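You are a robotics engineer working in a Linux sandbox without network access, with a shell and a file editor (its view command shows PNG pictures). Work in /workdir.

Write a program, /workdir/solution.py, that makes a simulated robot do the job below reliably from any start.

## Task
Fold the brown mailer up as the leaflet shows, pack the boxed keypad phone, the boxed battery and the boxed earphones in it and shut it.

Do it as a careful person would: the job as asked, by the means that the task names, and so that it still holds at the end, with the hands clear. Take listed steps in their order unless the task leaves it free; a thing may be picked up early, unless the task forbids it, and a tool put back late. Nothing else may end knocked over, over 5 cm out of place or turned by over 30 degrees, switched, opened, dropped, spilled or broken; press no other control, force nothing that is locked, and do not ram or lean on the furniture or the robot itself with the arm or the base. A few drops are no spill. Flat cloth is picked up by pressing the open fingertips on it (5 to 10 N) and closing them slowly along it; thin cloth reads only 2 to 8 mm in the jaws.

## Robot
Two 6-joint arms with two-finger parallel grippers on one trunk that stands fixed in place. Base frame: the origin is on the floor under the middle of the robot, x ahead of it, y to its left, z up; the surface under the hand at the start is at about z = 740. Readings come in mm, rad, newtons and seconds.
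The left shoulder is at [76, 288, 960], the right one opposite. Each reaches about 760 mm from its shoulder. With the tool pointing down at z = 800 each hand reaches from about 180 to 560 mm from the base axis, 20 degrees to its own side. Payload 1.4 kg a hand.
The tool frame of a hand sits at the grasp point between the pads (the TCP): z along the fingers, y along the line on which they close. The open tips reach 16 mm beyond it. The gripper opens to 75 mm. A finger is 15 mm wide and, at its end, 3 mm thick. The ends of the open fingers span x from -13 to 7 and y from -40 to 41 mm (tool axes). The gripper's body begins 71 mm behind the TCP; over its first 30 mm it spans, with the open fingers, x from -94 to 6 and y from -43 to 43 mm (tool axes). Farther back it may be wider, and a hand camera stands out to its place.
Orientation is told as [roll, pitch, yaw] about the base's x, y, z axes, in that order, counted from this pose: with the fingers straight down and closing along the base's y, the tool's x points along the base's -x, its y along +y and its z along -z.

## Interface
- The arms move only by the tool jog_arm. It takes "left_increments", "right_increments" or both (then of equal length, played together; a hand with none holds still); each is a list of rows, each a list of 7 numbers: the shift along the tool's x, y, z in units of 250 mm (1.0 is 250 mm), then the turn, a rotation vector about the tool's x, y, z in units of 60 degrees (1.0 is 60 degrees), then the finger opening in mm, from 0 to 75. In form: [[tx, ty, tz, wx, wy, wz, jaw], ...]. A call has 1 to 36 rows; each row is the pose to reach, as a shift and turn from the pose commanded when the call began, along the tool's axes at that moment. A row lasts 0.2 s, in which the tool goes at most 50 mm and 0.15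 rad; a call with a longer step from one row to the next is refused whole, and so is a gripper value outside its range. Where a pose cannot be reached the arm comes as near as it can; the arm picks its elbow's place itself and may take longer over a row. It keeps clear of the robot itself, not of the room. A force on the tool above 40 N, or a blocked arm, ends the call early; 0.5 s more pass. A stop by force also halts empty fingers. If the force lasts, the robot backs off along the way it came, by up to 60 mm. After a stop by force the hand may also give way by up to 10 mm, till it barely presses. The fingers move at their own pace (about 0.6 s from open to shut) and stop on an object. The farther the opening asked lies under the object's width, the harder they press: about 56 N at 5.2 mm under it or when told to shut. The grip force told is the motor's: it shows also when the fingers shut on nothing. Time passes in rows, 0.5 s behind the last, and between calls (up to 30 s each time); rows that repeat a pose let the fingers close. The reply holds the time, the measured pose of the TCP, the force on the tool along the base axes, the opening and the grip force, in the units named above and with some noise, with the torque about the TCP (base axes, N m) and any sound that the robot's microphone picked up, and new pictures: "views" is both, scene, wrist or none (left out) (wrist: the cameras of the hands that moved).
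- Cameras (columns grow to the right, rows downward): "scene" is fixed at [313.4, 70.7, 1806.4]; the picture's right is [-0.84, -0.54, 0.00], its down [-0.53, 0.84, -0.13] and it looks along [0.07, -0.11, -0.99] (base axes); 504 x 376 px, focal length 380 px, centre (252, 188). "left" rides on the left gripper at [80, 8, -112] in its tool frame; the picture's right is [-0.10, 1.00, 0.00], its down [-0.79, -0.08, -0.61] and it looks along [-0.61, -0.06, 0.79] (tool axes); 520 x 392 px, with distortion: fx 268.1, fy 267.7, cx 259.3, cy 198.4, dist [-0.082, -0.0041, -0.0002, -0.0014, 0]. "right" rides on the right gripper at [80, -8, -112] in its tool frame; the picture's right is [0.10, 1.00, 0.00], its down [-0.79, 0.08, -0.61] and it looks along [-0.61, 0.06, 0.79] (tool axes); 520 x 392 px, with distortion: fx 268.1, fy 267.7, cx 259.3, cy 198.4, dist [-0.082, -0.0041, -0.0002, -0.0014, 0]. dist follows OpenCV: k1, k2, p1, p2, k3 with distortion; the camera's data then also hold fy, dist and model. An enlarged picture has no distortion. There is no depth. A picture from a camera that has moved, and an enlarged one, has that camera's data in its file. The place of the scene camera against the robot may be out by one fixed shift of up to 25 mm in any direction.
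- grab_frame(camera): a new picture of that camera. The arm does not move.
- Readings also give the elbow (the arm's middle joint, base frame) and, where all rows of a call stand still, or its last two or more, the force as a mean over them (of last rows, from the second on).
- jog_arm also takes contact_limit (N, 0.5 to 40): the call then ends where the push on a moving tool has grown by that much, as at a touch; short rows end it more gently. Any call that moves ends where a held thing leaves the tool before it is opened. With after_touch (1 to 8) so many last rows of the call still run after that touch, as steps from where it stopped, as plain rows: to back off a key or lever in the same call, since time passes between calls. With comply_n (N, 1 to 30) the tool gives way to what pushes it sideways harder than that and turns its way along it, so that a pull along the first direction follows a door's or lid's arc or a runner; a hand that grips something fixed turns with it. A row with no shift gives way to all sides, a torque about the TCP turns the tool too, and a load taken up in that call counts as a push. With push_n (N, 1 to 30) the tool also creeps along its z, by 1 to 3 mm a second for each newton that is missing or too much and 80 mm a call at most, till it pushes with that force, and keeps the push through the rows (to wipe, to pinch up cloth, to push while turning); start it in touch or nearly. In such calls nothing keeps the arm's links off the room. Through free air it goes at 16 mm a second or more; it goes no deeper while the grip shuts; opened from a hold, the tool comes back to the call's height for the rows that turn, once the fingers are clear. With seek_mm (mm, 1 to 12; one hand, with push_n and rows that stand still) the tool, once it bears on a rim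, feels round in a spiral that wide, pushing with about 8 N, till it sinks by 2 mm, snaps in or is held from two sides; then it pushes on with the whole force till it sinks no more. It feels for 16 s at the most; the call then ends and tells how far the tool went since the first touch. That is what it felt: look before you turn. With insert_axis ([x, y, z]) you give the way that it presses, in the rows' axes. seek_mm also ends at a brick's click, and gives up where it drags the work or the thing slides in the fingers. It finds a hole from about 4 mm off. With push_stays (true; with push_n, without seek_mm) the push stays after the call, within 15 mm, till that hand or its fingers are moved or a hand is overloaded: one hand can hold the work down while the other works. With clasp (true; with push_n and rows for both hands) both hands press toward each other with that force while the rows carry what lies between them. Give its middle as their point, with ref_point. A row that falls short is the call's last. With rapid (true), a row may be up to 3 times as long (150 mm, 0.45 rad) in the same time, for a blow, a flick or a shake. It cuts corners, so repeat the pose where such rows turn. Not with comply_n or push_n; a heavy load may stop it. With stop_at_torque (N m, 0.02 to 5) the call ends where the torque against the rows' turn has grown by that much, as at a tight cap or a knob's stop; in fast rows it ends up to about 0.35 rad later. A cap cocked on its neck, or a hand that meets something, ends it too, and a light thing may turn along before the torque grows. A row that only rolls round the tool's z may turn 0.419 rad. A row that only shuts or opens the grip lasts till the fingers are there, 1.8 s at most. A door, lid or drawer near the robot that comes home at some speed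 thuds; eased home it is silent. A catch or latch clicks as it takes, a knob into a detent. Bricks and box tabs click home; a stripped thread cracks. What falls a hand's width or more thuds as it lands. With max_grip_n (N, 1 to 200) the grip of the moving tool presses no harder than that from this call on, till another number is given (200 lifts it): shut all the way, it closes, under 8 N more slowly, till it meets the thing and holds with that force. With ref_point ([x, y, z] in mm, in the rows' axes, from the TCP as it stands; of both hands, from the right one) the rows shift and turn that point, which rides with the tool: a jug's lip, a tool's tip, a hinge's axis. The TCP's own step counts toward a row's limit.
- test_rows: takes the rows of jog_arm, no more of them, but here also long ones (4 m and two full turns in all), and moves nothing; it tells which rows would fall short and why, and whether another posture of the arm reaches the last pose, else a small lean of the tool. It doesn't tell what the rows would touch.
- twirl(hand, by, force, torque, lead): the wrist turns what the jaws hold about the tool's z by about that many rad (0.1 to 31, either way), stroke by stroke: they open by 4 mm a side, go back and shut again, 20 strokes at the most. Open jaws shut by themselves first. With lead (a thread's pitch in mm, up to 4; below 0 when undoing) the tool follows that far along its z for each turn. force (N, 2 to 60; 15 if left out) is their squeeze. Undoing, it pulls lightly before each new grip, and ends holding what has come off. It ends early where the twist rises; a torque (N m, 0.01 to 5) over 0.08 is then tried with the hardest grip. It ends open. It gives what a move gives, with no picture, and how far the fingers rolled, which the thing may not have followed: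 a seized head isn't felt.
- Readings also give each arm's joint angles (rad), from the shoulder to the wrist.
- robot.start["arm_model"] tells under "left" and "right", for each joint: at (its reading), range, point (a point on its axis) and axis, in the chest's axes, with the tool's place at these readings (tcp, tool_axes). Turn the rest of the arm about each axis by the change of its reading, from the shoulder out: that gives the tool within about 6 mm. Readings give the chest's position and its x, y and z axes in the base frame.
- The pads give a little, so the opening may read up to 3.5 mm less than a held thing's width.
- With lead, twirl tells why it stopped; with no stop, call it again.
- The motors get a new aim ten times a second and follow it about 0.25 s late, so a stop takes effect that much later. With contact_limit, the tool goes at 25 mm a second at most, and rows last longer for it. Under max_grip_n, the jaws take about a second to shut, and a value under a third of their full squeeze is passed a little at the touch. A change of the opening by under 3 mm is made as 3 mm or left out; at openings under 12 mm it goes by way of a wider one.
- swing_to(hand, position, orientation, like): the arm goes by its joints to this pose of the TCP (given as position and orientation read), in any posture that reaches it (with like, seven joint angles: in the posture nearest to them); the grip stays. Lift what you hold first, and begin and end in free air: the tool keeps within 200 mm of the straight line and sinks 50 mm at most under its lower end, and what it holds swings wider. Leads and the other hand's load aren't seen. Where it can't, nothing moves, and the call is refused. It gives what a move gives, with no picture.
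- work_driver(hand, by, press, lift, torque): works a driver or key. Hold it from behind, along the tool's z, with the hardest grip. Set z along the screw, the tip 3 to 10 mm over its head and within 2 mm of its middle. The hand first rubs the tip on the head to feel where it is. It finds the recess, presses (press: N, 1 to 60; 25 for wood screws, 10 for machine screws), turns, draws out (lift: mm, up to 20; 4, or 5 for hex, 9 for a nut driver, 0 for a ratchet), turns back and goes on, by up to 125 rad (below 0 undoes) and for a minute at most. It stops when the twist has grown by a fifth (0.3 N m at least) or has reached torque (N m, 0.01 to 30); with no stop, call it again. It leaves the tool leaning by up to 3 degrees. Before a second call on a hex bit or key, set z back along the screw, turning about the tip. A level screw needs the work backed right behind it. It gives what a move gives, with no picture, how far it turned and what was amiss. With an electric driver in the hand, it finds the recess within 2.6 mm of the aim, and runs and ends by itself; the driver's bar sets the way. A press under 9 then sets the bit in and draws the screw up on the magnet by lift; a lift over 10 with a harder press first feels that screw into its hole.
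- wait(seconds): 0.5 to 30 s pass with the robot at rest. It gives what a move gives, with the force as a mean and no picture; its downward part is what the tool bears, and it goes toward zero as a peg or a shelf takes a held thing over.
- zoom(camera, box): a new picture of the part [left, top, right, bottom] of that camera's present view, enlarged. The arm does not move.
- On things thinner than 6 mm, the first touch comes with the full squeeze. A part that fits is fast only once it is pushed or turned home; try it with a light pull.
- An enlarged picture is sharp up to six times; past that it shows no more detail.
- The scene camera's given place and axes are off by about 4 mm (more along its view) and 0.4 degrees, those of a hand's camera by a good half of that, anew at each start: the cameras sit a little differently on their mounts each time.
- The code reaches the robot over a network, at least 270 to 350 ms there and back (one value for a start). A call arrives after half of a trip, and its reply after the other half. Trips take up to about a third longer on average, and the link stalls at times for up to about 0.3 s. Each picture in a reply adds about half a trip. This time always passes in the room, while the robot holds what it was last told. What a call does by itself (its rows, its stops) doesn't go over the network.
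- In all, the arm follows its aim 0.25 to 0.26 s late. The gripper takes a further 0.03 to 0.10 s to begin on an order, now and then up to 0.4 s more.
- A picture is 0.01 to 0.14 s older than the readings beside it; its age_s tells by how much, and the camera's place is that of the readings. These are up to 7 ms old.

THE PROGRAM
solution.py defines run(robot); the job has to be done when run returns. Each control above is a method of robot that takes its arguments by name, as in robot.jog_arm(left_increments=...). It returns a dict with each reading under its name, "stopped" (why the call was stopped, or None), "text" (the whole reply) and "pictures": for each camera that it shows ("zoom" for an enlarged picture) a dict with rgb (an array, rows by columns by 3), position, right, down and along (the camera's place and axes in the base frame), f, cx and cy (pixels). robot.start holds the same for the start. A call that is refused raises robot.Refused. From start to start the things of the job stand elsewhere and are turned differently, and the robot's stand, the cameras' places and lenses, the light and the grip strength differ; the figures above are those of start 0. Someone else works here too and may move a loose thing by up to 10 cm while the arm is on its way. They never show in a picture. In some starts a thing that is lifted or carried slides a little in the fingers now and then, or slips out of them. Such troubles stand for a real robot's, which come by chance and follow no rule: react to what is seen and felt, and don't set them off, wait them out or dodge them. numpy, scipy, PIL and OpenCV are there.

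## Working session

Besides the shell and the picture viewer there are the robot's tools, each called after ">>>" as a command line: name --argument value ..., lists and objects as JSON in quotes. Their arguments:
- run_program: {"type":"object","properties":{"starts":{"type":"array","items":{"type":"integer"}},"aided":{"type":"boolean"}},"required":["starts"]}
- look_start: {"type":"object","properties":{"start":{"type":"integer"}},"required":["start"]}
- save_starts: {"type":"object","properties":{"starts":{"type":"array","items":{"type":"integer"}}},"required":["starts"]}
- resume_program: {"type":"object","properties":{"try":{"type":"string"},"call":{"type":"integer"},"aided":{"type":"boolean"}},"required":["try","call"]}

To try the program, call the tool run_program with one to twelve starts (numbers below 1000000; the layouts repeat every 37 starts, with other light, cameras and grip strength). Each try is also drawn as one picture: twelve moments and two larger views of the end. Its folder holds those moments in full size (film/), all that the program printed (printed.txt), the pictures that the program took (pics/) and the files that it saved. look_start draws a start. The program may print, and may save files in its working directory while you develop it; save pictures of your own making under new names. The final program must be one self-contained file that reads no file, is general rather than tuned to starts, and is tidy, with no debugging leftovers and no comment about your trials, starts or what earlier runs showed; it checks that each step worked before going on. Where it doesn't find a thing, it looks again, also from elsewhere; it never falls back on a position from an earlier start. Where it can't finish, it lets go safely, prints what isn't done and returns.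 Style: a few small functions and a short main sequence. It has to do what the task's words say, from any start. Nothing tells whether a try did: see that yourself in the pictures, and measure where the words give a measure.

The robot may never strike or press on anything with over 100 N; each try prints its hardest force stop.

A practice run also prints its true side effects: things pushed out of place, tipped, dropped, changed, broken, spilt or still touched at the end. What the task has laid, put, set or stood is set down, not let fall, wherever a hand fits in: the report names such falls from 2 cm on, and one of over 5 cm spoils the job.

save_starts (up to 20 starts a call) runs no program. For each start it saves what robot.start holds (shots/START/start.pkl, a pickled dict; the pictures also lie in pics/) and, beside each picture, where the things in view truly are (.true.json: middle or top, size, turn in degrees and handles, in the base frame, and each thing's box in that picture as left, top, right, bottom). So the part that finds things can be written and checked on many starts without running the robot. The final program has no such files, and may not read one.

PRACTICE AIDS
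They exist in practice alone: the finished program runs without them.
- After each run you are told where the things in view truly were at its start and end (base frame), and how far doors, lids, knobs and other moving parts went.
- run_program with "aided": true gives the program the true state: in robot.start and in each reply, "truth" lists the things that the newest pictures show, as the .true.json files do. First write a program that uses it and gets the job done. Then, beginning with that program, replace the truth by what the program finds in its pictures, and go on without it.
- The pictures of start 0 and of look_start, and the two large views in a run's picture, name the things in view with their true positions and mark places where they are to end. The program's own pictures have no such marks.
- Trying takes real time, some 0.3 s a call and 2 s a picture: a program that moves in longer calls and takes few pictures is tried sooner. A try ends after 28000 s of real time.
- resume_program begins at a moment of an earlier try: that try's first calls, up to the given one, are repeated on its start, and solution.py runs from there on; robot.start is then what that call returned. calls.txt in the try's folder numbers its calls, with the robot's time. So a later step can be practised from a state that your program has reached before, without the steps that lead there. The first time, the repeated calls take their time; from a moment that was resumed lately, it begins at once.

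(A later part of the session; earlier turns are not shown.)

```bash
cd /workdir; ls; wc -l src/*; cat mk; cat src/a_kin.py src/b_arm.py
```

```text
__pycache__
dev
dry
mk
pics
runs
shots
solution.py
src
start0
   84 src/a_kin.py
  159 src/b_arm.py
   68 src/c_box.py
  331 src/d_see.py
  177 src/e_job.py
  245 src/f_fold.py
  113 src/g_sides.py
  199 src/h_goods.py
   84 src/i_lid.py
   66 src/j_main.py
 1526 total
#!/bin/bash
# ./mk x1 : build solution.py from an experiment
cd /workdir; cat src/*.py dev/harness.py dev/$1.py dev/runner.py > solution.py; python -m py_compile solution.py
"""Fold a flat mailer into a box, pack three boxed goods in it and shut it."""
import re
from dataclasses import dataclass, replace

import cv2
import numpy as np
from scipy.ndimage import map_coordinates
from scipy.spatial.transform import Rotation

TABLE = 740.0
LEFT, RIGHT = 1, -1
NAME = {LEFT: "left", RIGHT: "right"}
UP = np.array([0.0, 0.0, 1.0])


class Failed(Exception):
    """A step did not work and cannot be put right."""


def unit(v):
    return np.asarray(v, float) / np.linalg.norm(v)


def rot(vector):
    return Rotation.from_rotvec(vector).as_matrix()


def rotvec(matrix):
    return Rotation.from_matrix(matrix).as_rotvec()


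def yaw(degrees):
    return rot(UP * np.radians(degrees))


def sincos(degrees):
    return np.sin(np.radians(degrees)), np.cos(np.radians(degrees))


def axes(aim, lens):
    """Tool axes: fingers along `aim`, the hand's camera on the side of `lens`."""
    z = unit(aim)
    y = unit(np.cross(z, lens))
    return np.c_[np.cross(y, z), y, z]


# ---------------------------------------------------------------- arm kinematics

LOW = np.array([-2.583, -1.536, 0.035, -1.536, 0.035, -2.059])
HIGH = np.array([3.019, 2.059, 3.054, 1.536, 3.107, 2.059])
STIFFNESS = np.array([80, 80, 80, 10, 10, 10]) * 1e3        # N mm per rad


def forward(side, q):
    """Tool place, tool axes, and a point on and the direction of each joint's axis."""
    points = np.array([[60, 300, 919], [80, 300, 960], [80, 300, 1224], [20, 300, 1469],
                       [20, 300, 1543], [20, 300, 1543], [64, 133.7, 1543]]) * [1, side, 1]
    hinges = np.array([[0, 0, -side], [0, 1, 0], [0, 1, 0], [0, 1, 0], [-side, 0, 0], [0, 1, 0.0]])
    R, p = np.eye(3), np.zeros(3)
    for i, turn in enumerate(rot(hinges * q[:, None])):
        place = R @ points[i] + p
        hinges[i] = R @ hinges[i]
        R = R @ turn
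        p, points[i] = place - R @ points[i], place
    return R @ points[6] + p, R @ [[1, 0, 0], [0, 0, -side], [0, side, 0]], points[:6], hinges


def inverse(side, p, R):
    """Joint angles for a tool pose, and how far (rad) they stay from the arm's limits."""
    wrist = p - R @ [44, 0, 166.3] - [60, 300 * side, 960]
    bearing = np.arctan2(wrist[1], wrist[0])
    x, _, z = (rot(-bearing * UP) @ R).T
    pitch = (np.arctan2(z[0], z[2]) + 0.5) % (2 * np.pi) - 0.5
    q5 = np.arccos(np.clip(-side * z[1], -1, 1))
    x = rot([side * q5, 0, 0]) @ rot([0, -pitch, 0]) @ x
    out = np.hypot(*wrist[:2]) - 20 - 74 * np.sin(pitch)
    rise = wrist[2] - 74 * np.cos(pitch)
    stretch = (out ** 2 + rise ** 2 - 264 ** 2 - 252.24 ** 2) / (2 * 264 * 252.24)
    bend = np.arccos(np.clip(stretch, -1, 1))
    q2 = np.arctan2(out, rise) - np.arctan2(252.24 * np.sin(bend), 264 + 252.24 * np.cos(bend))
    q3 = bend + np.arctan2(60, 245)
    q = np.array([-side * bearing, q2, q3, pitch - q2 - q3, q5, np.arctan2(-x[2], x[0])])
    return q, min(*(q - LOW), *(HIGH - q), 2 * (0.97 - stretch))


# ---------------------------------------------------------------- moving the arms

TIP = (1.0, 0.0, 16.0)                                       # between the fingertips, tool axes
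CORNERS = np.array([(80, 0, -121), (-80, 32, -72), (-80, -32, -72), (-44, 0, -166)])     # camera, body and wrist of a hand


@dataclass
class Aim:
    """The tool's point `tip` is at `point` and presses there with `force` and `torque`."""
    point: np.ndarray
    R: np.ndarray
    jaw: float
    tip: tuple = TIP
    force: np.ndarray = (0.0, 0.0, 0.0)
    torque: np.ndarray = (0.0, 0.0, 0.0)

    def place(self, tip):
        return self.point + self.R @ np.subtract(tip, self.tip)

    def toward(self, other, share):
        start = self.place(other.tip)
        return replace(other, point=start + share * (other.point - start),
                       R=rot(share * rotvec(other.R @ self.R.T)) @ self.R,
                       force=self.force + share * np.subtract(other.force, self.force),
                       torque=self.torque + share * np.subtract(other.torque, self.torque))


def from_trunk(points):
    """How far points of the room stay from the robot's stand."""
    return np.hypot(np.maximum(points[:, 0] - 163, 0), np.maximum(points[:, 2] - 875, 0))


def within_reach(side, aim):
    """The aim, its fingers tipped away from the shoulder as far as the arm needs to reach it."""
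    axis = unit(np.cross(aim.R[:, 2], aim.point - [60, 300 * side, 960]))
    for tilt in np.radians(range(0, 25, 2)):
        tipped = replace(aim, R=rot(tilt * axis) @ aim.R)
        if inverse(side, tipped.place((0, 0, 0)), tipped.R)[1] > 0.07:
            return tipped
    return aim


class Arm:
    """One arm. `error` holds its joints' offsets (6), a shift (3) and its camera's seat (6)."""

    def __init__(self, side, reply):
        self.side, self.name, self.error = side, NAME[side], np.zeros(15)
        self.aim, self.extra = None, np.zeros(3)
        self.read(reply, True)

    def read(self, reply, halted=False):
        R = Rotation.from_euler("xyz", reply[self.name + "_orientation"]).as_matrix() * [-1, 1, -1]
        pose = np.array(reply[self.name + "_position"], float), R
        self.q = inverse(self.side, *pose)[0]
        self.width = reply[self.name + "_grip_width"]
        if halted:
            self.command, self.aim = pose, self.here()

    def pose(self):
        p, R, _, _ = forward(self.side, self.q + self.error[:6])
        return p + self.error[6:9], R

    def here(self):
        p, R = self.pose()
        return Aim(p + R @ TIP, R, self.aim.jaw if self.aim else 75)

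    def tip(self):
        p, R = self.pose()
        return p + R @ self.aim.tip

    def force(self):
        """What the tip presses with, from how far the soft joints lag their command."""
        p, R, points, hinges = forward(self.side, self.q + self.error[:6])
        weight = 1 / np.array([350, 600, 600, 80, 60, 60])
        levers = np.cross(hinges, p + R @ self.aim.tip - points)
        torque = STIFFNESS * (inverse(self.side, *self.command)[0] - self.q)
        return np.linalg.lstsq(levers * weight[:, None], torque * weight, rcond=None)[0]

    def force_for(self, shift):
        """The force that would shift the tip by this much."""
        p, R, points, hinges = forward(self.side, self.q + self.error[:6])
        levers = np.cross(hinges, p + R @ self.aim.tip - points)
        return np.linalg.solve(levers.T / STIFFNESS @ levers, shift)

    def joints_for(self, aim):
        """The joint command under which the soft arm settles at the aim, tipped as far as it must be to clear the stand."""
        aim = within_reach(self.side, replace(aim, point=aim.point - self.error[6:9]))
        for _ in range(16):
            q, _ = inverse(self.side, aim.place((0, 0, 0)), aim.R)
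            p, R, points, hinges = forward(self.side, q)
            load = np.cross(hinges, p + R @ aim.tip - points) @ aim.force + hinges @ aim.torque
            q = np.clip(q - self.error[:6] + load / STIFFNESS, LOW + 0.01, HIGH - 0.01)
            p, R, _, _ = forward(self.side, q)
            if from_trunk(p + CORNERS @ R.T).min() > 34:
                break
            aim = replace(aim, R=rot(np.radians([0, 1, 0])) @ aim.R)
        return q


def gap(a, b, shift, turn):
    """How many steps of the given sizes lie between two poses."""
    return int(np.ceil(max(np.linalg.norm(a[0] - b[0]) / shift, np.linalg.norm(rotvec(a[1] @ b[1].T)) / turn, 1)))


class Arms:
    def __init__(self, robot):
        self.robot, self.reply, self.clicks = robot, robot.start, 0
        self.arm = {side: Arm(side, robot.start) for side in NAME}

    def __getitem__(self, side):
        return self.arm[side]

    def rows(self, ways, step):
        """Tool pose, jaw width and number of the aim ahead, row by row; the hands reach their n-th aims together."""
        rows = {side: [(*self[side].command, 0, 0)] for side in ways}
        for n in range(max(map(len, ways.values()))):
            legs = {side: (self[side].aim, way[min(n, len(way) - 1)]) for side, way in ways.items()}
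            parts = max(max(gap((a.place(b.tip), a.R), (b.point, b.R), step, 0.125),
                            int(np.ceil(np.linalg.norm(np.subtract(a.force, b.force)) / 2.5))) for a, b in legs.values())
            for share in np.arange(1, parts + 1) / parts:
                ends = {side: forward(side, self[side].joints_for(a.toward(b, share)))[:2] for side, (a, b) in legs.items()}
                count = max(gap(rows[side][-1], ends[side], 48, 0.145) for side in ways)
                for side, (p, R) in ends.items():
                    p0, R0, _, _ = rows[side][-1]
                    rows[side] += [(p0 + (p - p0) * k, rot(rotvec(R @ R0.T) * k) @ R0, legs[side][1].jaw, n)
                                   for k in np.arange(1, count + 1) / count]
            for side in ways:
                self[side].aim = legs[side][1]
        return {side: path[1:] for side, path in rows.items()}

    def move(self, ways, step=40, views="none", carrying=False, **options):
        """Move the hands through lists of aims, `step` mm a row. False if the move was stopped.
        Card that yields between the fingers is no reason to stop, unless something is being carried."""
        rows = self.rows(ways, step)
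        lead = next(iter(rows.values()))
        for first in range(0, len(lead), 36):
            increments = {}
            for side, path in rows.items():
                p0, R0 = self[side].command
                increments[NAME[side] + "_increments"] = [np.r_[R0.T @ (p - p0) / 250, rotvec(R0.T @ R) / np.radians(60), jaw].tolist()
                                                          for p, R, jaw, _ in path[first:first + 36]]
            self.reply = self.robot.jog_arm(views=views if first + 36 >= len(lead) else "none", **increments, **options)
            for side, path in rows.items():
                self[side].command = path[:first + 36][-1][:2]
            stopped, short = self.reply["stopped"], "out of reach" in self.reply["text"]
            self.clicks += str(self.reply.get("heard")).count("click")
            aims = {side: [self[side].aim] for side in NAME}
            for side in NAME:
                self[side].read(self.reply, stopped or short and side in ways)
            yielded = re.search(r"row (\d+).*left the tool", stopped or "")
            if yielded and not carrying:
                n = lead[min(first + int(yielded[1]), len(lead)) - 1][3]
                holding = {side: way for side, way in aims.items() if side not in ways}
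                return ((not holding or self.move(holding, step)) and
                        self.move({side: way[min(n, len(way) - 1):] for side, way in ways.items()}, step, views, **options))
            if stopped or short:
                return False
        return True
```

```bash
cd /workdir; cat src/c_box.py src/d_see.py
```

```text
# ---------------------------------------------------------------- the mailer
# Its frame: origin under the middle of the floor, x toward the lid, y to the left.
# A panel is (name, side); its points are given as they lie in the flat blank, for the left side.

CARD = 3.0
CREASES = {                                 # name: (parent, a point of the crease, way to the free edge)
    "front": ("floor", (-59, 0), (-1, 0)), "back": ("floor", (59, 0), (1, 0)),
    "lid": ("back", (122.1, 0), (1, 0)), "tuck": ("lid", (236.6, 0), (1, 0)),
    "front ear": ("front", (0, 95), (0, 1)), "back ear": ("back", (0, 95), (0, 1)),
    "outer": ("floor", (0, 98.2), (0, 1)), "rim": ("outer", (0, 161.3), (0, 1)),
    "inner": ("rim", (0, 168.1), (0, 1)), "wing": ("lid", (0, 87), (0, 1))}
MIDDLE = {                                  # left halves of the outlines
    "floor": [(-59, 98.2), (59, 98.2)],
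    "front": [(-111, 0.1), (-114, 8), (-122, 11), (-122, 95), (-59, 95)],
    "back": [(59, 95), (122.1, 95)],
    "lid": [(122.1, 87.8), (236.6, 87.8)],
    "tuck": [(236.6, 82.3), (272, 82.3), (283, 79), (290, 73), (293, 64)]}
SIDED = {
    "front ear": [(-62, 95), (-119.5, 95), (-119, 122.7), (-104, 149.5), (-62, 149.5)],
    "back ear": [(62, 95), (62, 149.5), (104, 149.5), (119, 122.7), (119.5, 95)],
    "outer": [(-60.5, 98.2), (-60.5, 161.3), (60.5, 161.3), (60.5, 98.2)],
    "rim": [(-56.4, 161.3), (-56.4, 168.1), (56.4, 168.1), (56.4, 161.3)],
    "inner": [(-56.2, 168.1), (-53.5, 229), (-43, 229), (-41, 231), (-21, 231), (-19, 229),
              (19, 229), (21, 231), (41, 231), (43, 229), (53.5, 229), (56.2, 168.1)],
    "wing": [(123, 87), (125, 95), (131, 106), (145, 122.3), (158.5, 132.3), (172.6, 140.7), (211, 140.7), (229.7, 87)]}
OUTLINES = {(name, 0): np.array(half + [(x, -y) for x, y in half[::-1]]) for name, half in MIDDLE.items()}
OUTLINES.update({(name, side): np.array(points)[::side] * [1, side] for name, points in SIDED.items() for side in NAME})


class Mailer:
    """Where the mailer stands and how far (degrees) each crease is folded."""

    def __init__(self, x, y, heading):
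        self.place, self.heading = np.array([x, y, TABLE]), heading
        self.angle = {panel: 0.0 for panel in OUTLINES if panel[0] != "floor"}

    def folded(self, angles):
        """The mailer as it would be with some creases at other angles."""
        other = Mailer(*self.place[:2], self.heading)
        other.angle = {**self.angle, **angles}
        return other

    def frame(self, name, side=0):
        """Turn and shift that take a panel from the flat blank to its place in the mailer's frame."""
        if name == "floor":
            return np.eye(3), np.zeros(3)
        parent, (x, y), (dx, dy) = CREASES[name]
        side *= name in SIDED
        R, p = self.frame(parent, side)
        pivot = np.array([x, y * side, CARD / 2])
        turn = rot(np.radians(self.angle[name, side]) * np.array([dy * side, -dx, 0.0]))
        return R @ turn, p + R @ (pivot - turn @ pivot)

    def aim(self, side, point, lean=(0, 0), twist=0, jaw=0, force=(0, 0, 0), tip=TIP, on="floor", roll=0):
        """An aim for a hand, told as for the left one. Point and force ride on the panel `on`;
        the hand is twisted about the upright, its fingers lean toward x and y, and it rolls about y (degrees)."""
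        mirror, world = np.array([1, side, 1]), yaw(self.heading)
        R, p = self.frame(on, side)
        tool = rot(np.radians([0, roll, 0])) @ rot(np.radians([lean[1] * side, -lean[0], 0])) @ yaw(twist * side) * [-1, 1, -1]
        return Aim(self.place + world @ (R @ (point * mirror) + p), world @ tool, jaw,
                   tuple(tip * mirror), world @ R @ (force * mirror))

    def local(self, side, point, on="floor"):
        """A point of the room in the terms of `aim`."""
        R, p = self.frame(on, side)
        return R.T @ (yaw(-self.heading) @ (point - self.place) - p) * [1, side, 1]


# ---------------------------------------------------------------- seeing

PANELS = list(OUTLINES)
FOLDS = PANELS[1:]
PATTERN = np.full((600, 600), -1, np.int8)                   # the flat blank, 1 px a mm: which panel is where
for number, outline in enumerate(OUTLINES.values()):
    cv2.fillPoly(PATTERN, [np.int32((outline + 300) * 16)], number, shift=4)


def border(outline, step=4):
    """Points along the sides of an outline, and the way out of it at each."""
    area = cv2.contourArea(np.float32(outline), True)
    points, ways = [], []
    for a, b in zip(outline, np.roll(outline, -1, 0)):
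        along = unit(b - a)
        for s in np.arange(2.5, np.linalg.norm(b - a) - 2, step):
            points.append([*(a + s * along), CARD / 2])
            ways.append(np.sign(area) * np.array([along[1], -along[0], 0]))
    return np.array(points), np.array(ways)


BORDERS = [border(outline) for outline in OUTLINES.values()]


class View:
    """A picture. R and p are its camera's axes and place as now believed."""

    def __init__(self, picture, arm=None):
        self.lens, self.arm = picture, arm
        self.R, self.p = np.c_[picture["right"], picture["down"], picture["along"]], np.array(picture["position"])
        self.told = self.R, self.p
        if arm:
            self.q = arm.q
            p, R, _, _ = forward(arm.side, arm.q)
            self.told = R.T @ self.R, R.T @ (self.p - p)
        self.rgb = cv2.GaussianBlur(np.float32(picture["rgb"]), (0, 0), 0.8) + 4
        red, blue = self.rgb[..., 0], self.rgb[..., 2]
        self.warmth, self.brown = np.log(red / blue), red - 0.85 * blue

    def pose(self, error):
        """The camera's axes and place, given the errors of its mount."""
        R, p = self.told
        R, p = rot(error[-3:]) @ R, p + error[-6:-3]
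        if self.arm:
            place, tool, _, _ = forward(self.arm.side, self.q + error[:6])
            R, p = tool @ R, tool @ p + place + error[6:9]
        return R, p

    def project(self, points):
        """Rows and columns at which points of the room show."""
        lens = self.lens
        x, y, z = np.moveaxis((points - self.p) @ self.R, -1, 0)
        x, y = x / np.maximum(z, 1e-3), y / np.maximum(z, 1e-3)
        k1, k2, p1, p2, _ = lens.get("dist", np.zeros(5))
        r = np.minimum(x * x + y * y, 2.5)
        gain = 1 + k1 * r + k2 * r * r
        column = (x * gain + 2 * p1 * x * y + p2 * (r + 2 * x * x)) * lens["f"] + lens["cx"] - 0.5
        row = (y * gain + 2 * p2 * x * y + p1 * (r + 2 * y * y)) * lens.get("fy", lens["f"]) + lens["cy"] - 0.5
        return row, column

    def ground(self, pixels, height):
        """Where the lines of sight through these pixels (column, row) come down to a height over the table."""
        lens = self.lens
        inner = np.array([[lens["f"], 0, lens["cx"] - 0.5], [0, lens.get("fy", lens["f"]), lens["cy"] - 0.5], [0, 0, 1]])
        flat = cv2.undistortPoints(np.float32(pixels), inner, np.float32(lens.get("dist", np.zeros(5))))[:, 0]
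        rays = np.c_[flat, np.ones(len(flat))] @ self.R.T
        return np.float32(self.p[:2] + rays[:, :2] * (TABLE + height - self.p[2]) / np.minimum(rays[:, 2:], -0.05))

    def tints(self):
        """How much warmer, greener and lighter than the table top each pixel is."""
        red, green, blue = np.moveaxis(np.log(self.rgb), -1, 0)
        tints = [red - blue, green - (red + blue) / 2, (red + green + blue) / 3]
        seen = np.array([self.sample(tint, GRID[70:230:2, 100:350:2]).ravel() for tint in tints]).T
        seen = seen[seen[:, 2] > np.nanpercentile(seen[:, 2], 90) - 0.9]
        table = np.median(seen[seen[:, 0] < np.percentile(seen[:, 0], 5) + 0.13], 0)
        return [tint - value for tint, value in zip(tints, table)]

    def sample(self, image, points):
        return map_coordinates(image, self.project(points), order=1, cval=np.nan)

    def edges(self, points, ways, reach):
        """How many `ways` (a pixel each) from each point the card ends and the table begins, else nan."""
        steps = np.arange(-reach - 4, reach + 4.1, 0.5)
        line = points[:, None] + steps[:, None] * ways[:, None]
        brown, warmth = self.sample(self.brown, line), self.sample(self.warmth, line)
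        drop = brown[:, 4:-12] - brown[:, 12:-4]
        inside, beyond = warmth[:, 2:-14], np.minimum(warmth[:, 16:], warmth[:, 12:-4])
        drop[~((inside > 0.25) & (inside - beyond > 0.42) & (drop > 0.4 * brown[:, 2:-14]))] = 0
        best = np.argmax(drop * (1 - 0.3 * abs(steps[8:-8]) / reach), 1)
        near = best[:, None] + np.arange(3, 14)
        slope = np.maximum(np.take_along_axis(brown, near - 1, 1) - np.take_along_axis(brown, near + 1, 1), 0) ** 2
        found = (slope * steps[near]).sum(1) / (slope.sum(1) + 1e-9)
        return np.where(drop.max(1) > 8, found, np.nan)


def silhouette(box, view):
    """Points of the room where the mailer should end in a view, a pixel's way outward there, and their panels."""
    world = yaw(box.heading)
    frames = [(world @ R, world @ p + box.place) for R, p in (box.frame(*panel) for panel in PANELS)]
    parts = []
    for number, ((R, p), (flat, out)) in enumerate(zip(frames, BORDERS)):
        points, out = flat @ R.T + p, out @ R.T
        facing = (view.p - points[0]) @ R[:, 2]
        points = points + np.sign(facing) * R[:, 2] * CARD / 2
        rays = points - view.p
        far = np.linalg.norm(rays, axis=1, keepdims=True)
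        ways = np.cross(np.cross(out, R[:, 2]), rays)
        ways *= np.sign((ways * out).sum(1, keepdims=True)) * far / np.linalg.norm(ways, axis=1, keepdims=True) / view.lens["f"]
        keep = abs(facing) > 0.12 * far[:, 0]
        parts.append((points[keep], ways[keep], np.full(keep.sum(), number)))
    points, ways, owners = map(np.concatenate, zip(*parts))
    size = np.linalg.norm(ways, axis=1, keepdims=True)
    free = np.ones(len(points), bool)
    for number, (R, p) in enumerate(frames):
        eye = R.T @ (view.p - p)
        for margin in (3.5, 7):
            rays = (points + ways * np.maximum(margin / size, margin) - view.p) @ R
            depth = (CARD / 2 - eye[2]) / (rays[:, 2] + 1e-9)
            x, y = np.clip(eye[:2] + depth[:, None] * rays[:, :2] + 300.5, 0, 599).astype(int).T
            free &= (PATTERN[y, x] != number) | (depth < 0) | (owners == number)
    return points[free], ways[free], owners[free]


def agreement(box, view):
    """How much card, less table, a view shows where the mailer would be."""
    mask = np.zeros(view.brown.shape, np.uint8)
    for panel, (flat, _) in zip(PANELS, BORDERS):
        R, p = box.frame(*panel)
        rows, columns = view.project((flat[::2] @ R.T + p) @ yaw(box.heading).T + box.place)
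        cv2.fillPoly(mask, [np.int32(np.clip(np.c_[columns, rows], -2000, 2000))], 1)
    return np.clip((view.warmth[mask > 0] - 0.15) / 0.3, -1, 1).sum()


GRID = np.stack(np.meshgrid(np.arange(-100, 1100, 4.0), np.arange(-900, 900, 4.0), [TABLE], indexing="ij"), -1)[:, :, 0]


def find_blank(view):
    """Place and heading at which a flat blank stands out best from the table in a view."""
    warmth = np.float32(np.clip(np.nan_to_num(view.sample(view.warmth, GRID)), -0.3, 0.7))
    around = np.stack(np.meshgrid(*[np.arange(-80, 81) * 4.0] * 2, [0], indexing="ij"), -1)[:, :, 0]
    best = (-np.inf,)
    for heading in range(-180, 180, 3):
        x, y, _ = np.moveaxis(np.clip(around @ yaw(heading) + 300.5, 0, 599).astype(int), -1, 0)
        card = np.uint8(PATTERN[y, x] >= 0)
        inner, outer = card - cv2.erode(card, np.ones((15, 15))), cv2.dilate(card, np.ones((11, 11))) - card
        kernel = card / card.sum() + inner / inner.sum() - 2.0 * outer / outer.sum()
        score = cv2.filter2D(warmth, -1, np.float32(kernel))[60:220, 100:350]
        i, j = np.unravel_index(score.argmax(), score.shape)
        best = max(best, (score[i, j], *GRID[i + 60, j + 100, :2], heading))
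    return best[1:]


class Table:
    """The table top: a rectangle of known size, laid over what views show in its colour."""
    HALF = np.array([375, 500])

    def __init__(self, views):
        signs = []
        for view in views:
            warm = view.sample(view.tints()[0], GRID[::2, ::2])
            signs.append(np.where(np.isnan(warm), 0, np.where(warm < 0.15, 1, -0.1)))
        signs, best = np.float32(np.max(signs, 0)), (-np.inf,)
        around = np.stack(np.meshgrid(*[np.arange(-78, 79) * 8.0] * 2, [0], indexing="ij"), -1)[:, :, 0]
        for heading in range(-90, 90):
            kernel = (abs(around @ yaw(heading))[..., :2] < self.HALF).all(2)
            score = cv2.filter2D(signs, -1, np.float32(kernel), borderType=cv2.BORDER_CONSTANT)
            i, j = np.unravel_index(score.argmax(), score.shape)
            best = max(best, (score[i, j], heading, 2 * i, 2 * j))
        self.heading, self.middle = best[1], GRID[best[2:]]

    def inside(self, points):
        """How far points lie from the nearest edge; below zero beyond it."""
        return self.margins(points).min(-1)

    def margins(self, points):
        """How far points lie from the long edges and from the ends."""
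        return self.HALF - abs((points - self.middle) @ yaw(self.heading))[..., :2]


@dataclass
class Good:
    """A boxed good, the test of its colour, and where it was last seen."""
    name: str
    size: tuple
    coloured: callable
    place: np.ndarray = None
    heading: float = 0.0

    def spot(self, view, table, height=0, slack=14):
        """Look for the good in a view, lying at a height over the table. True if a patch has its colour and size."""
        mask = cv2.morphologyEx(np.uint8(self.coloured(*view.tints())), cv2.MORPH_CLOSE, np.ones((5, 5)))
        found = []
        for contour in cv2.findContours(mask, cv2.RETR_EXTERNAL, cv2.CHAIN_APPROX_SIMPLE)[0]:
            hull = cv2.convexHull(contour)
            if cv2.contourArea(hull) < 100:
                continue
            foot, top = (cv2.convexHull(view.ground(hull, height + up)) for up in (0, self.size[2]))
            area, shared = cv2.intersectConvexConvex(foot, top)
            if area > 500:
                (x, y), sides, heading = cv2.minAreaRect(shared)
                misfit = abs(np.sort(sides)[::-1] - self.size[:2]).max() + 40 * (1 - area / np.prod(sides))
                if table.inside(np.array([x, y, 0])) > -10:
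                    found.append((misfit, x, y, heading + 90 * (sides[0] < sides[1])))
        misfit, x, y, heading = min(found, default=(np.inf, 0, 0, 0))
        if misfit < slack:
            self.place, self.heading = np.array([x, y, TABLE + height]), heading
        return misfit < slack


def goods():
    return [Good("phone", (124, 54, 19), lambda warm, green, light: (warm > 0.12) & (warm < 0.55) & (light + 2 * warm > 0.45) & (light > -0.1)),
            Good("battery", (68, 44, 16), lambda warm, green, light: warm + 0.35 * np.minimum(light + 0.3, 0) > 0.92),
            Good("earphones", (72, 46, 17), lambda warm, green, light: (green < -0.17) & (warm < 0.4))]


def carries(fold, panel):
    """Whether a panel moves when a crease is folded."""
    while panel[0] != "floor" and panel != fold:
        parent = CREASES[panel[0]][0]
        panel = parent, panel[1] * (parent in SIDED)
    return panel == fold


CARRIES = np.array([[carries(fold, panel) for fold in FOLDS] for panel in PANELS])
POSE, ANGLES, JITTER = np.arange(3), 3 + np.arange(len(FOLDS)), np.arange(-6, 0)
MOUNT = {"left": ANGLES[-1] + 1 + np.arange(15), "right": ANGLES[-1] + 16 + np.arange(15), "scene": np.arange(-12, -6)}
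ARM_SPREAD = [0.03, 0.02, 0.02, 0.07, 0.04, 0.04, 8, 8, 4, 2, 2, 2, 0.006, 0.006, 0.006]


class Sight:
    """One filter for all that pictures tell: the mailer's place and creases, and the errors of arms and cameras."""

    def __init__(self, arms, box):
        self.arms, self.box = arms, box
        spread = np.r_[25, 25, 3, np.zeros(len(FOLDS)), ARM_SPREAD, ARM_SPREAD, 15, 15, 15, 0.008, 0.008, 0.008, np.zeros(6)]
        self.state, self.doubt = np.zeros(len(spread)), np.diag(spread ** 2)

    def unsettle(self, index, spread):
        """Forget what was known of these parts of the state."""
        self.doubt[index, :] = self.doubt[:, index] = 0
        self.doubt[index, index] = np.square(spread)

    def gather(self):
        box = self.box
        return np.r_[box.place[:2], box.heading, [box.angle[fold] for fold in FOLDS], self.state[ANGLES[-1] + 1:-6], np.zeros(6)]

    def adopt(self, state, view=None):
        self.state = state
        self.box.place[:2], self.box.heading = state[:2], state[2]
        self.box.angle.update(zip(FOLDS, state[ANGLES]))
        for arm in self.arms.arm.values():
            arm.error = state[MOUNT[arm.name]]
        if view:
            R, p = view.pose(state[self.mount(view)])
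            view.R, view.p = rot(state[-3:]) @ R, p + state[-6:-3]

    def mount(self, view):
        return MOUNT[view.arm.name if view.arm else "scene"]

    def slopes(self, view, points, ways, owners):
        """How many pixels each edge point moves outward as each part of the state grows."""
        box, normal = self.box, ways / (ways ** 2).sum(1, keepdims=True)
        J = np.zeros((len(points), len(self.state)))
        J[:, :2], J[:, 2] = normal[:, :2], np.cross(points - box.place, normal)[:, 2] * np.pi / 180
        for n, (name, side) in enumerate(FOLDS):
            (R, p), (_, (x, y), (dx, dy)) = box.frame(name, side), CREASES[name]
            pivot = box.place + yaw(box.heading) @ (R @ [x, y * side, CARD / 2] + p)
            axis = yaw(box.heading) @ R @ [dy * side, -dx, 0]
            J[:, ANGLES[n]] = CARRIES[owners, n] * (np.cross(points - pivot, normal) @ axis) * np.pi / 180
        J[:, JITTER] = -np.c_[normal, np.cross(points - view.p, normal)]
        error = self.state[self.mount(view)]
        R0, p0 = view.pose(error)
        for index, nudge in zip(self.mount(view), np.eye(len(error)) * 1e-4):
            R, p = view.pose(error + nudge)
            J[:, index] = J[:, JITTER] @ np.r_[p - p0, rotvec(R @ R0.T)] / 1e-4
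        return J

    def search(self, views, folds, strides=(12, 12, 6, 6, 3)):
        """Learn from views after the mailer may have shifted and these creases may stand anywhere in their ranges."""
        self.unsettle(POSE, [15, 15, 6])
        angles = ANGLES[[FOLDS.index(fold) for fold in folds]]
        self.unsettle(angles, 8)
        state, expected, doubt = self.gather(), self.gather()[angles], self.doubt.copy()
        for view in views:
            self.adopt(state, view)

        def score(state):
            self.adopt(state)
            return sum(agreement(self.box, view) for view in views) - 3 * np.minimum(abs(state[angles] - expected), 20).sum()
        moves = np.eye(len(state))
        for size in strides:
            for index, (low, high) in zip(angles, folds.values()):
                state = max((state + (angle - state[index]) * moves[index] for angle in np.arange(low, high + 1, 3.0)), key=score)
            for move in moves[POSE] * [[size], [size], [min(size / 2, 8)]]:
                state = max((state + steps * move for steps in (0, -1, 1, -2, 2)), key=score)
        self.adopt(state)
        for reach in (14, 6):
            self.doubt = doubt.copy()
            self.state[ANGLES[-1] + 1:] = state[ANGLES[-1] + 1:]
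            seen = sum(self.fit(view, reach) for view in views)
        return seen

    def fit(self, view, widest=45):
        """Learn from a view. Gives how many edge points agree with the mailer as it is then believed."""
        self.unsettle(JITTER, np.repeat([0.6, 0.003], 3))
        prior = self.gather()
        self.adopt(prior, view)
        reach, doubt = None, self.doubt
        for _ in range(12):
            points, ways, owners = silhouette(self.box, view)
            J = self.slopes(view, points, ways, owners)
            if reach is None:
                reach = min(2.5 * np.sqrt(np.percentile(((J @ doubt) * J).sum(1), 80)), widest)
            reach = max(int(reach), 3)
            miss = view.edges(points, ways, reach)
            J, miss = J[np.isfinite(miss)], miss[np.isfinite(miss)]
            target, left = miss + J @ (self.state - prior), miss
            for _ in range(4):
                scale = max(reach / 5, 0.8)
                weight = 1 / (1 + (left / scale) ** 2) ** 2 / scale ** 2
                doubt = np.linalg.solve(np.eye(len(prior)) + self.doubt @ (J.T * weight) @ J, self.doubt)
                change = doubt @ J.T @ (weight * target)
                left = target - J @ change
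            self.adopt(prior + change, view)
            if reach == 3 and np.sqrt(np.mean((left - miss) ** 2)) < 0.15:
                break
            reach *= 0.7
        self.doubt = (doubt + doubt.T) / 2
        return int((abs(left) < 1).sum())
```

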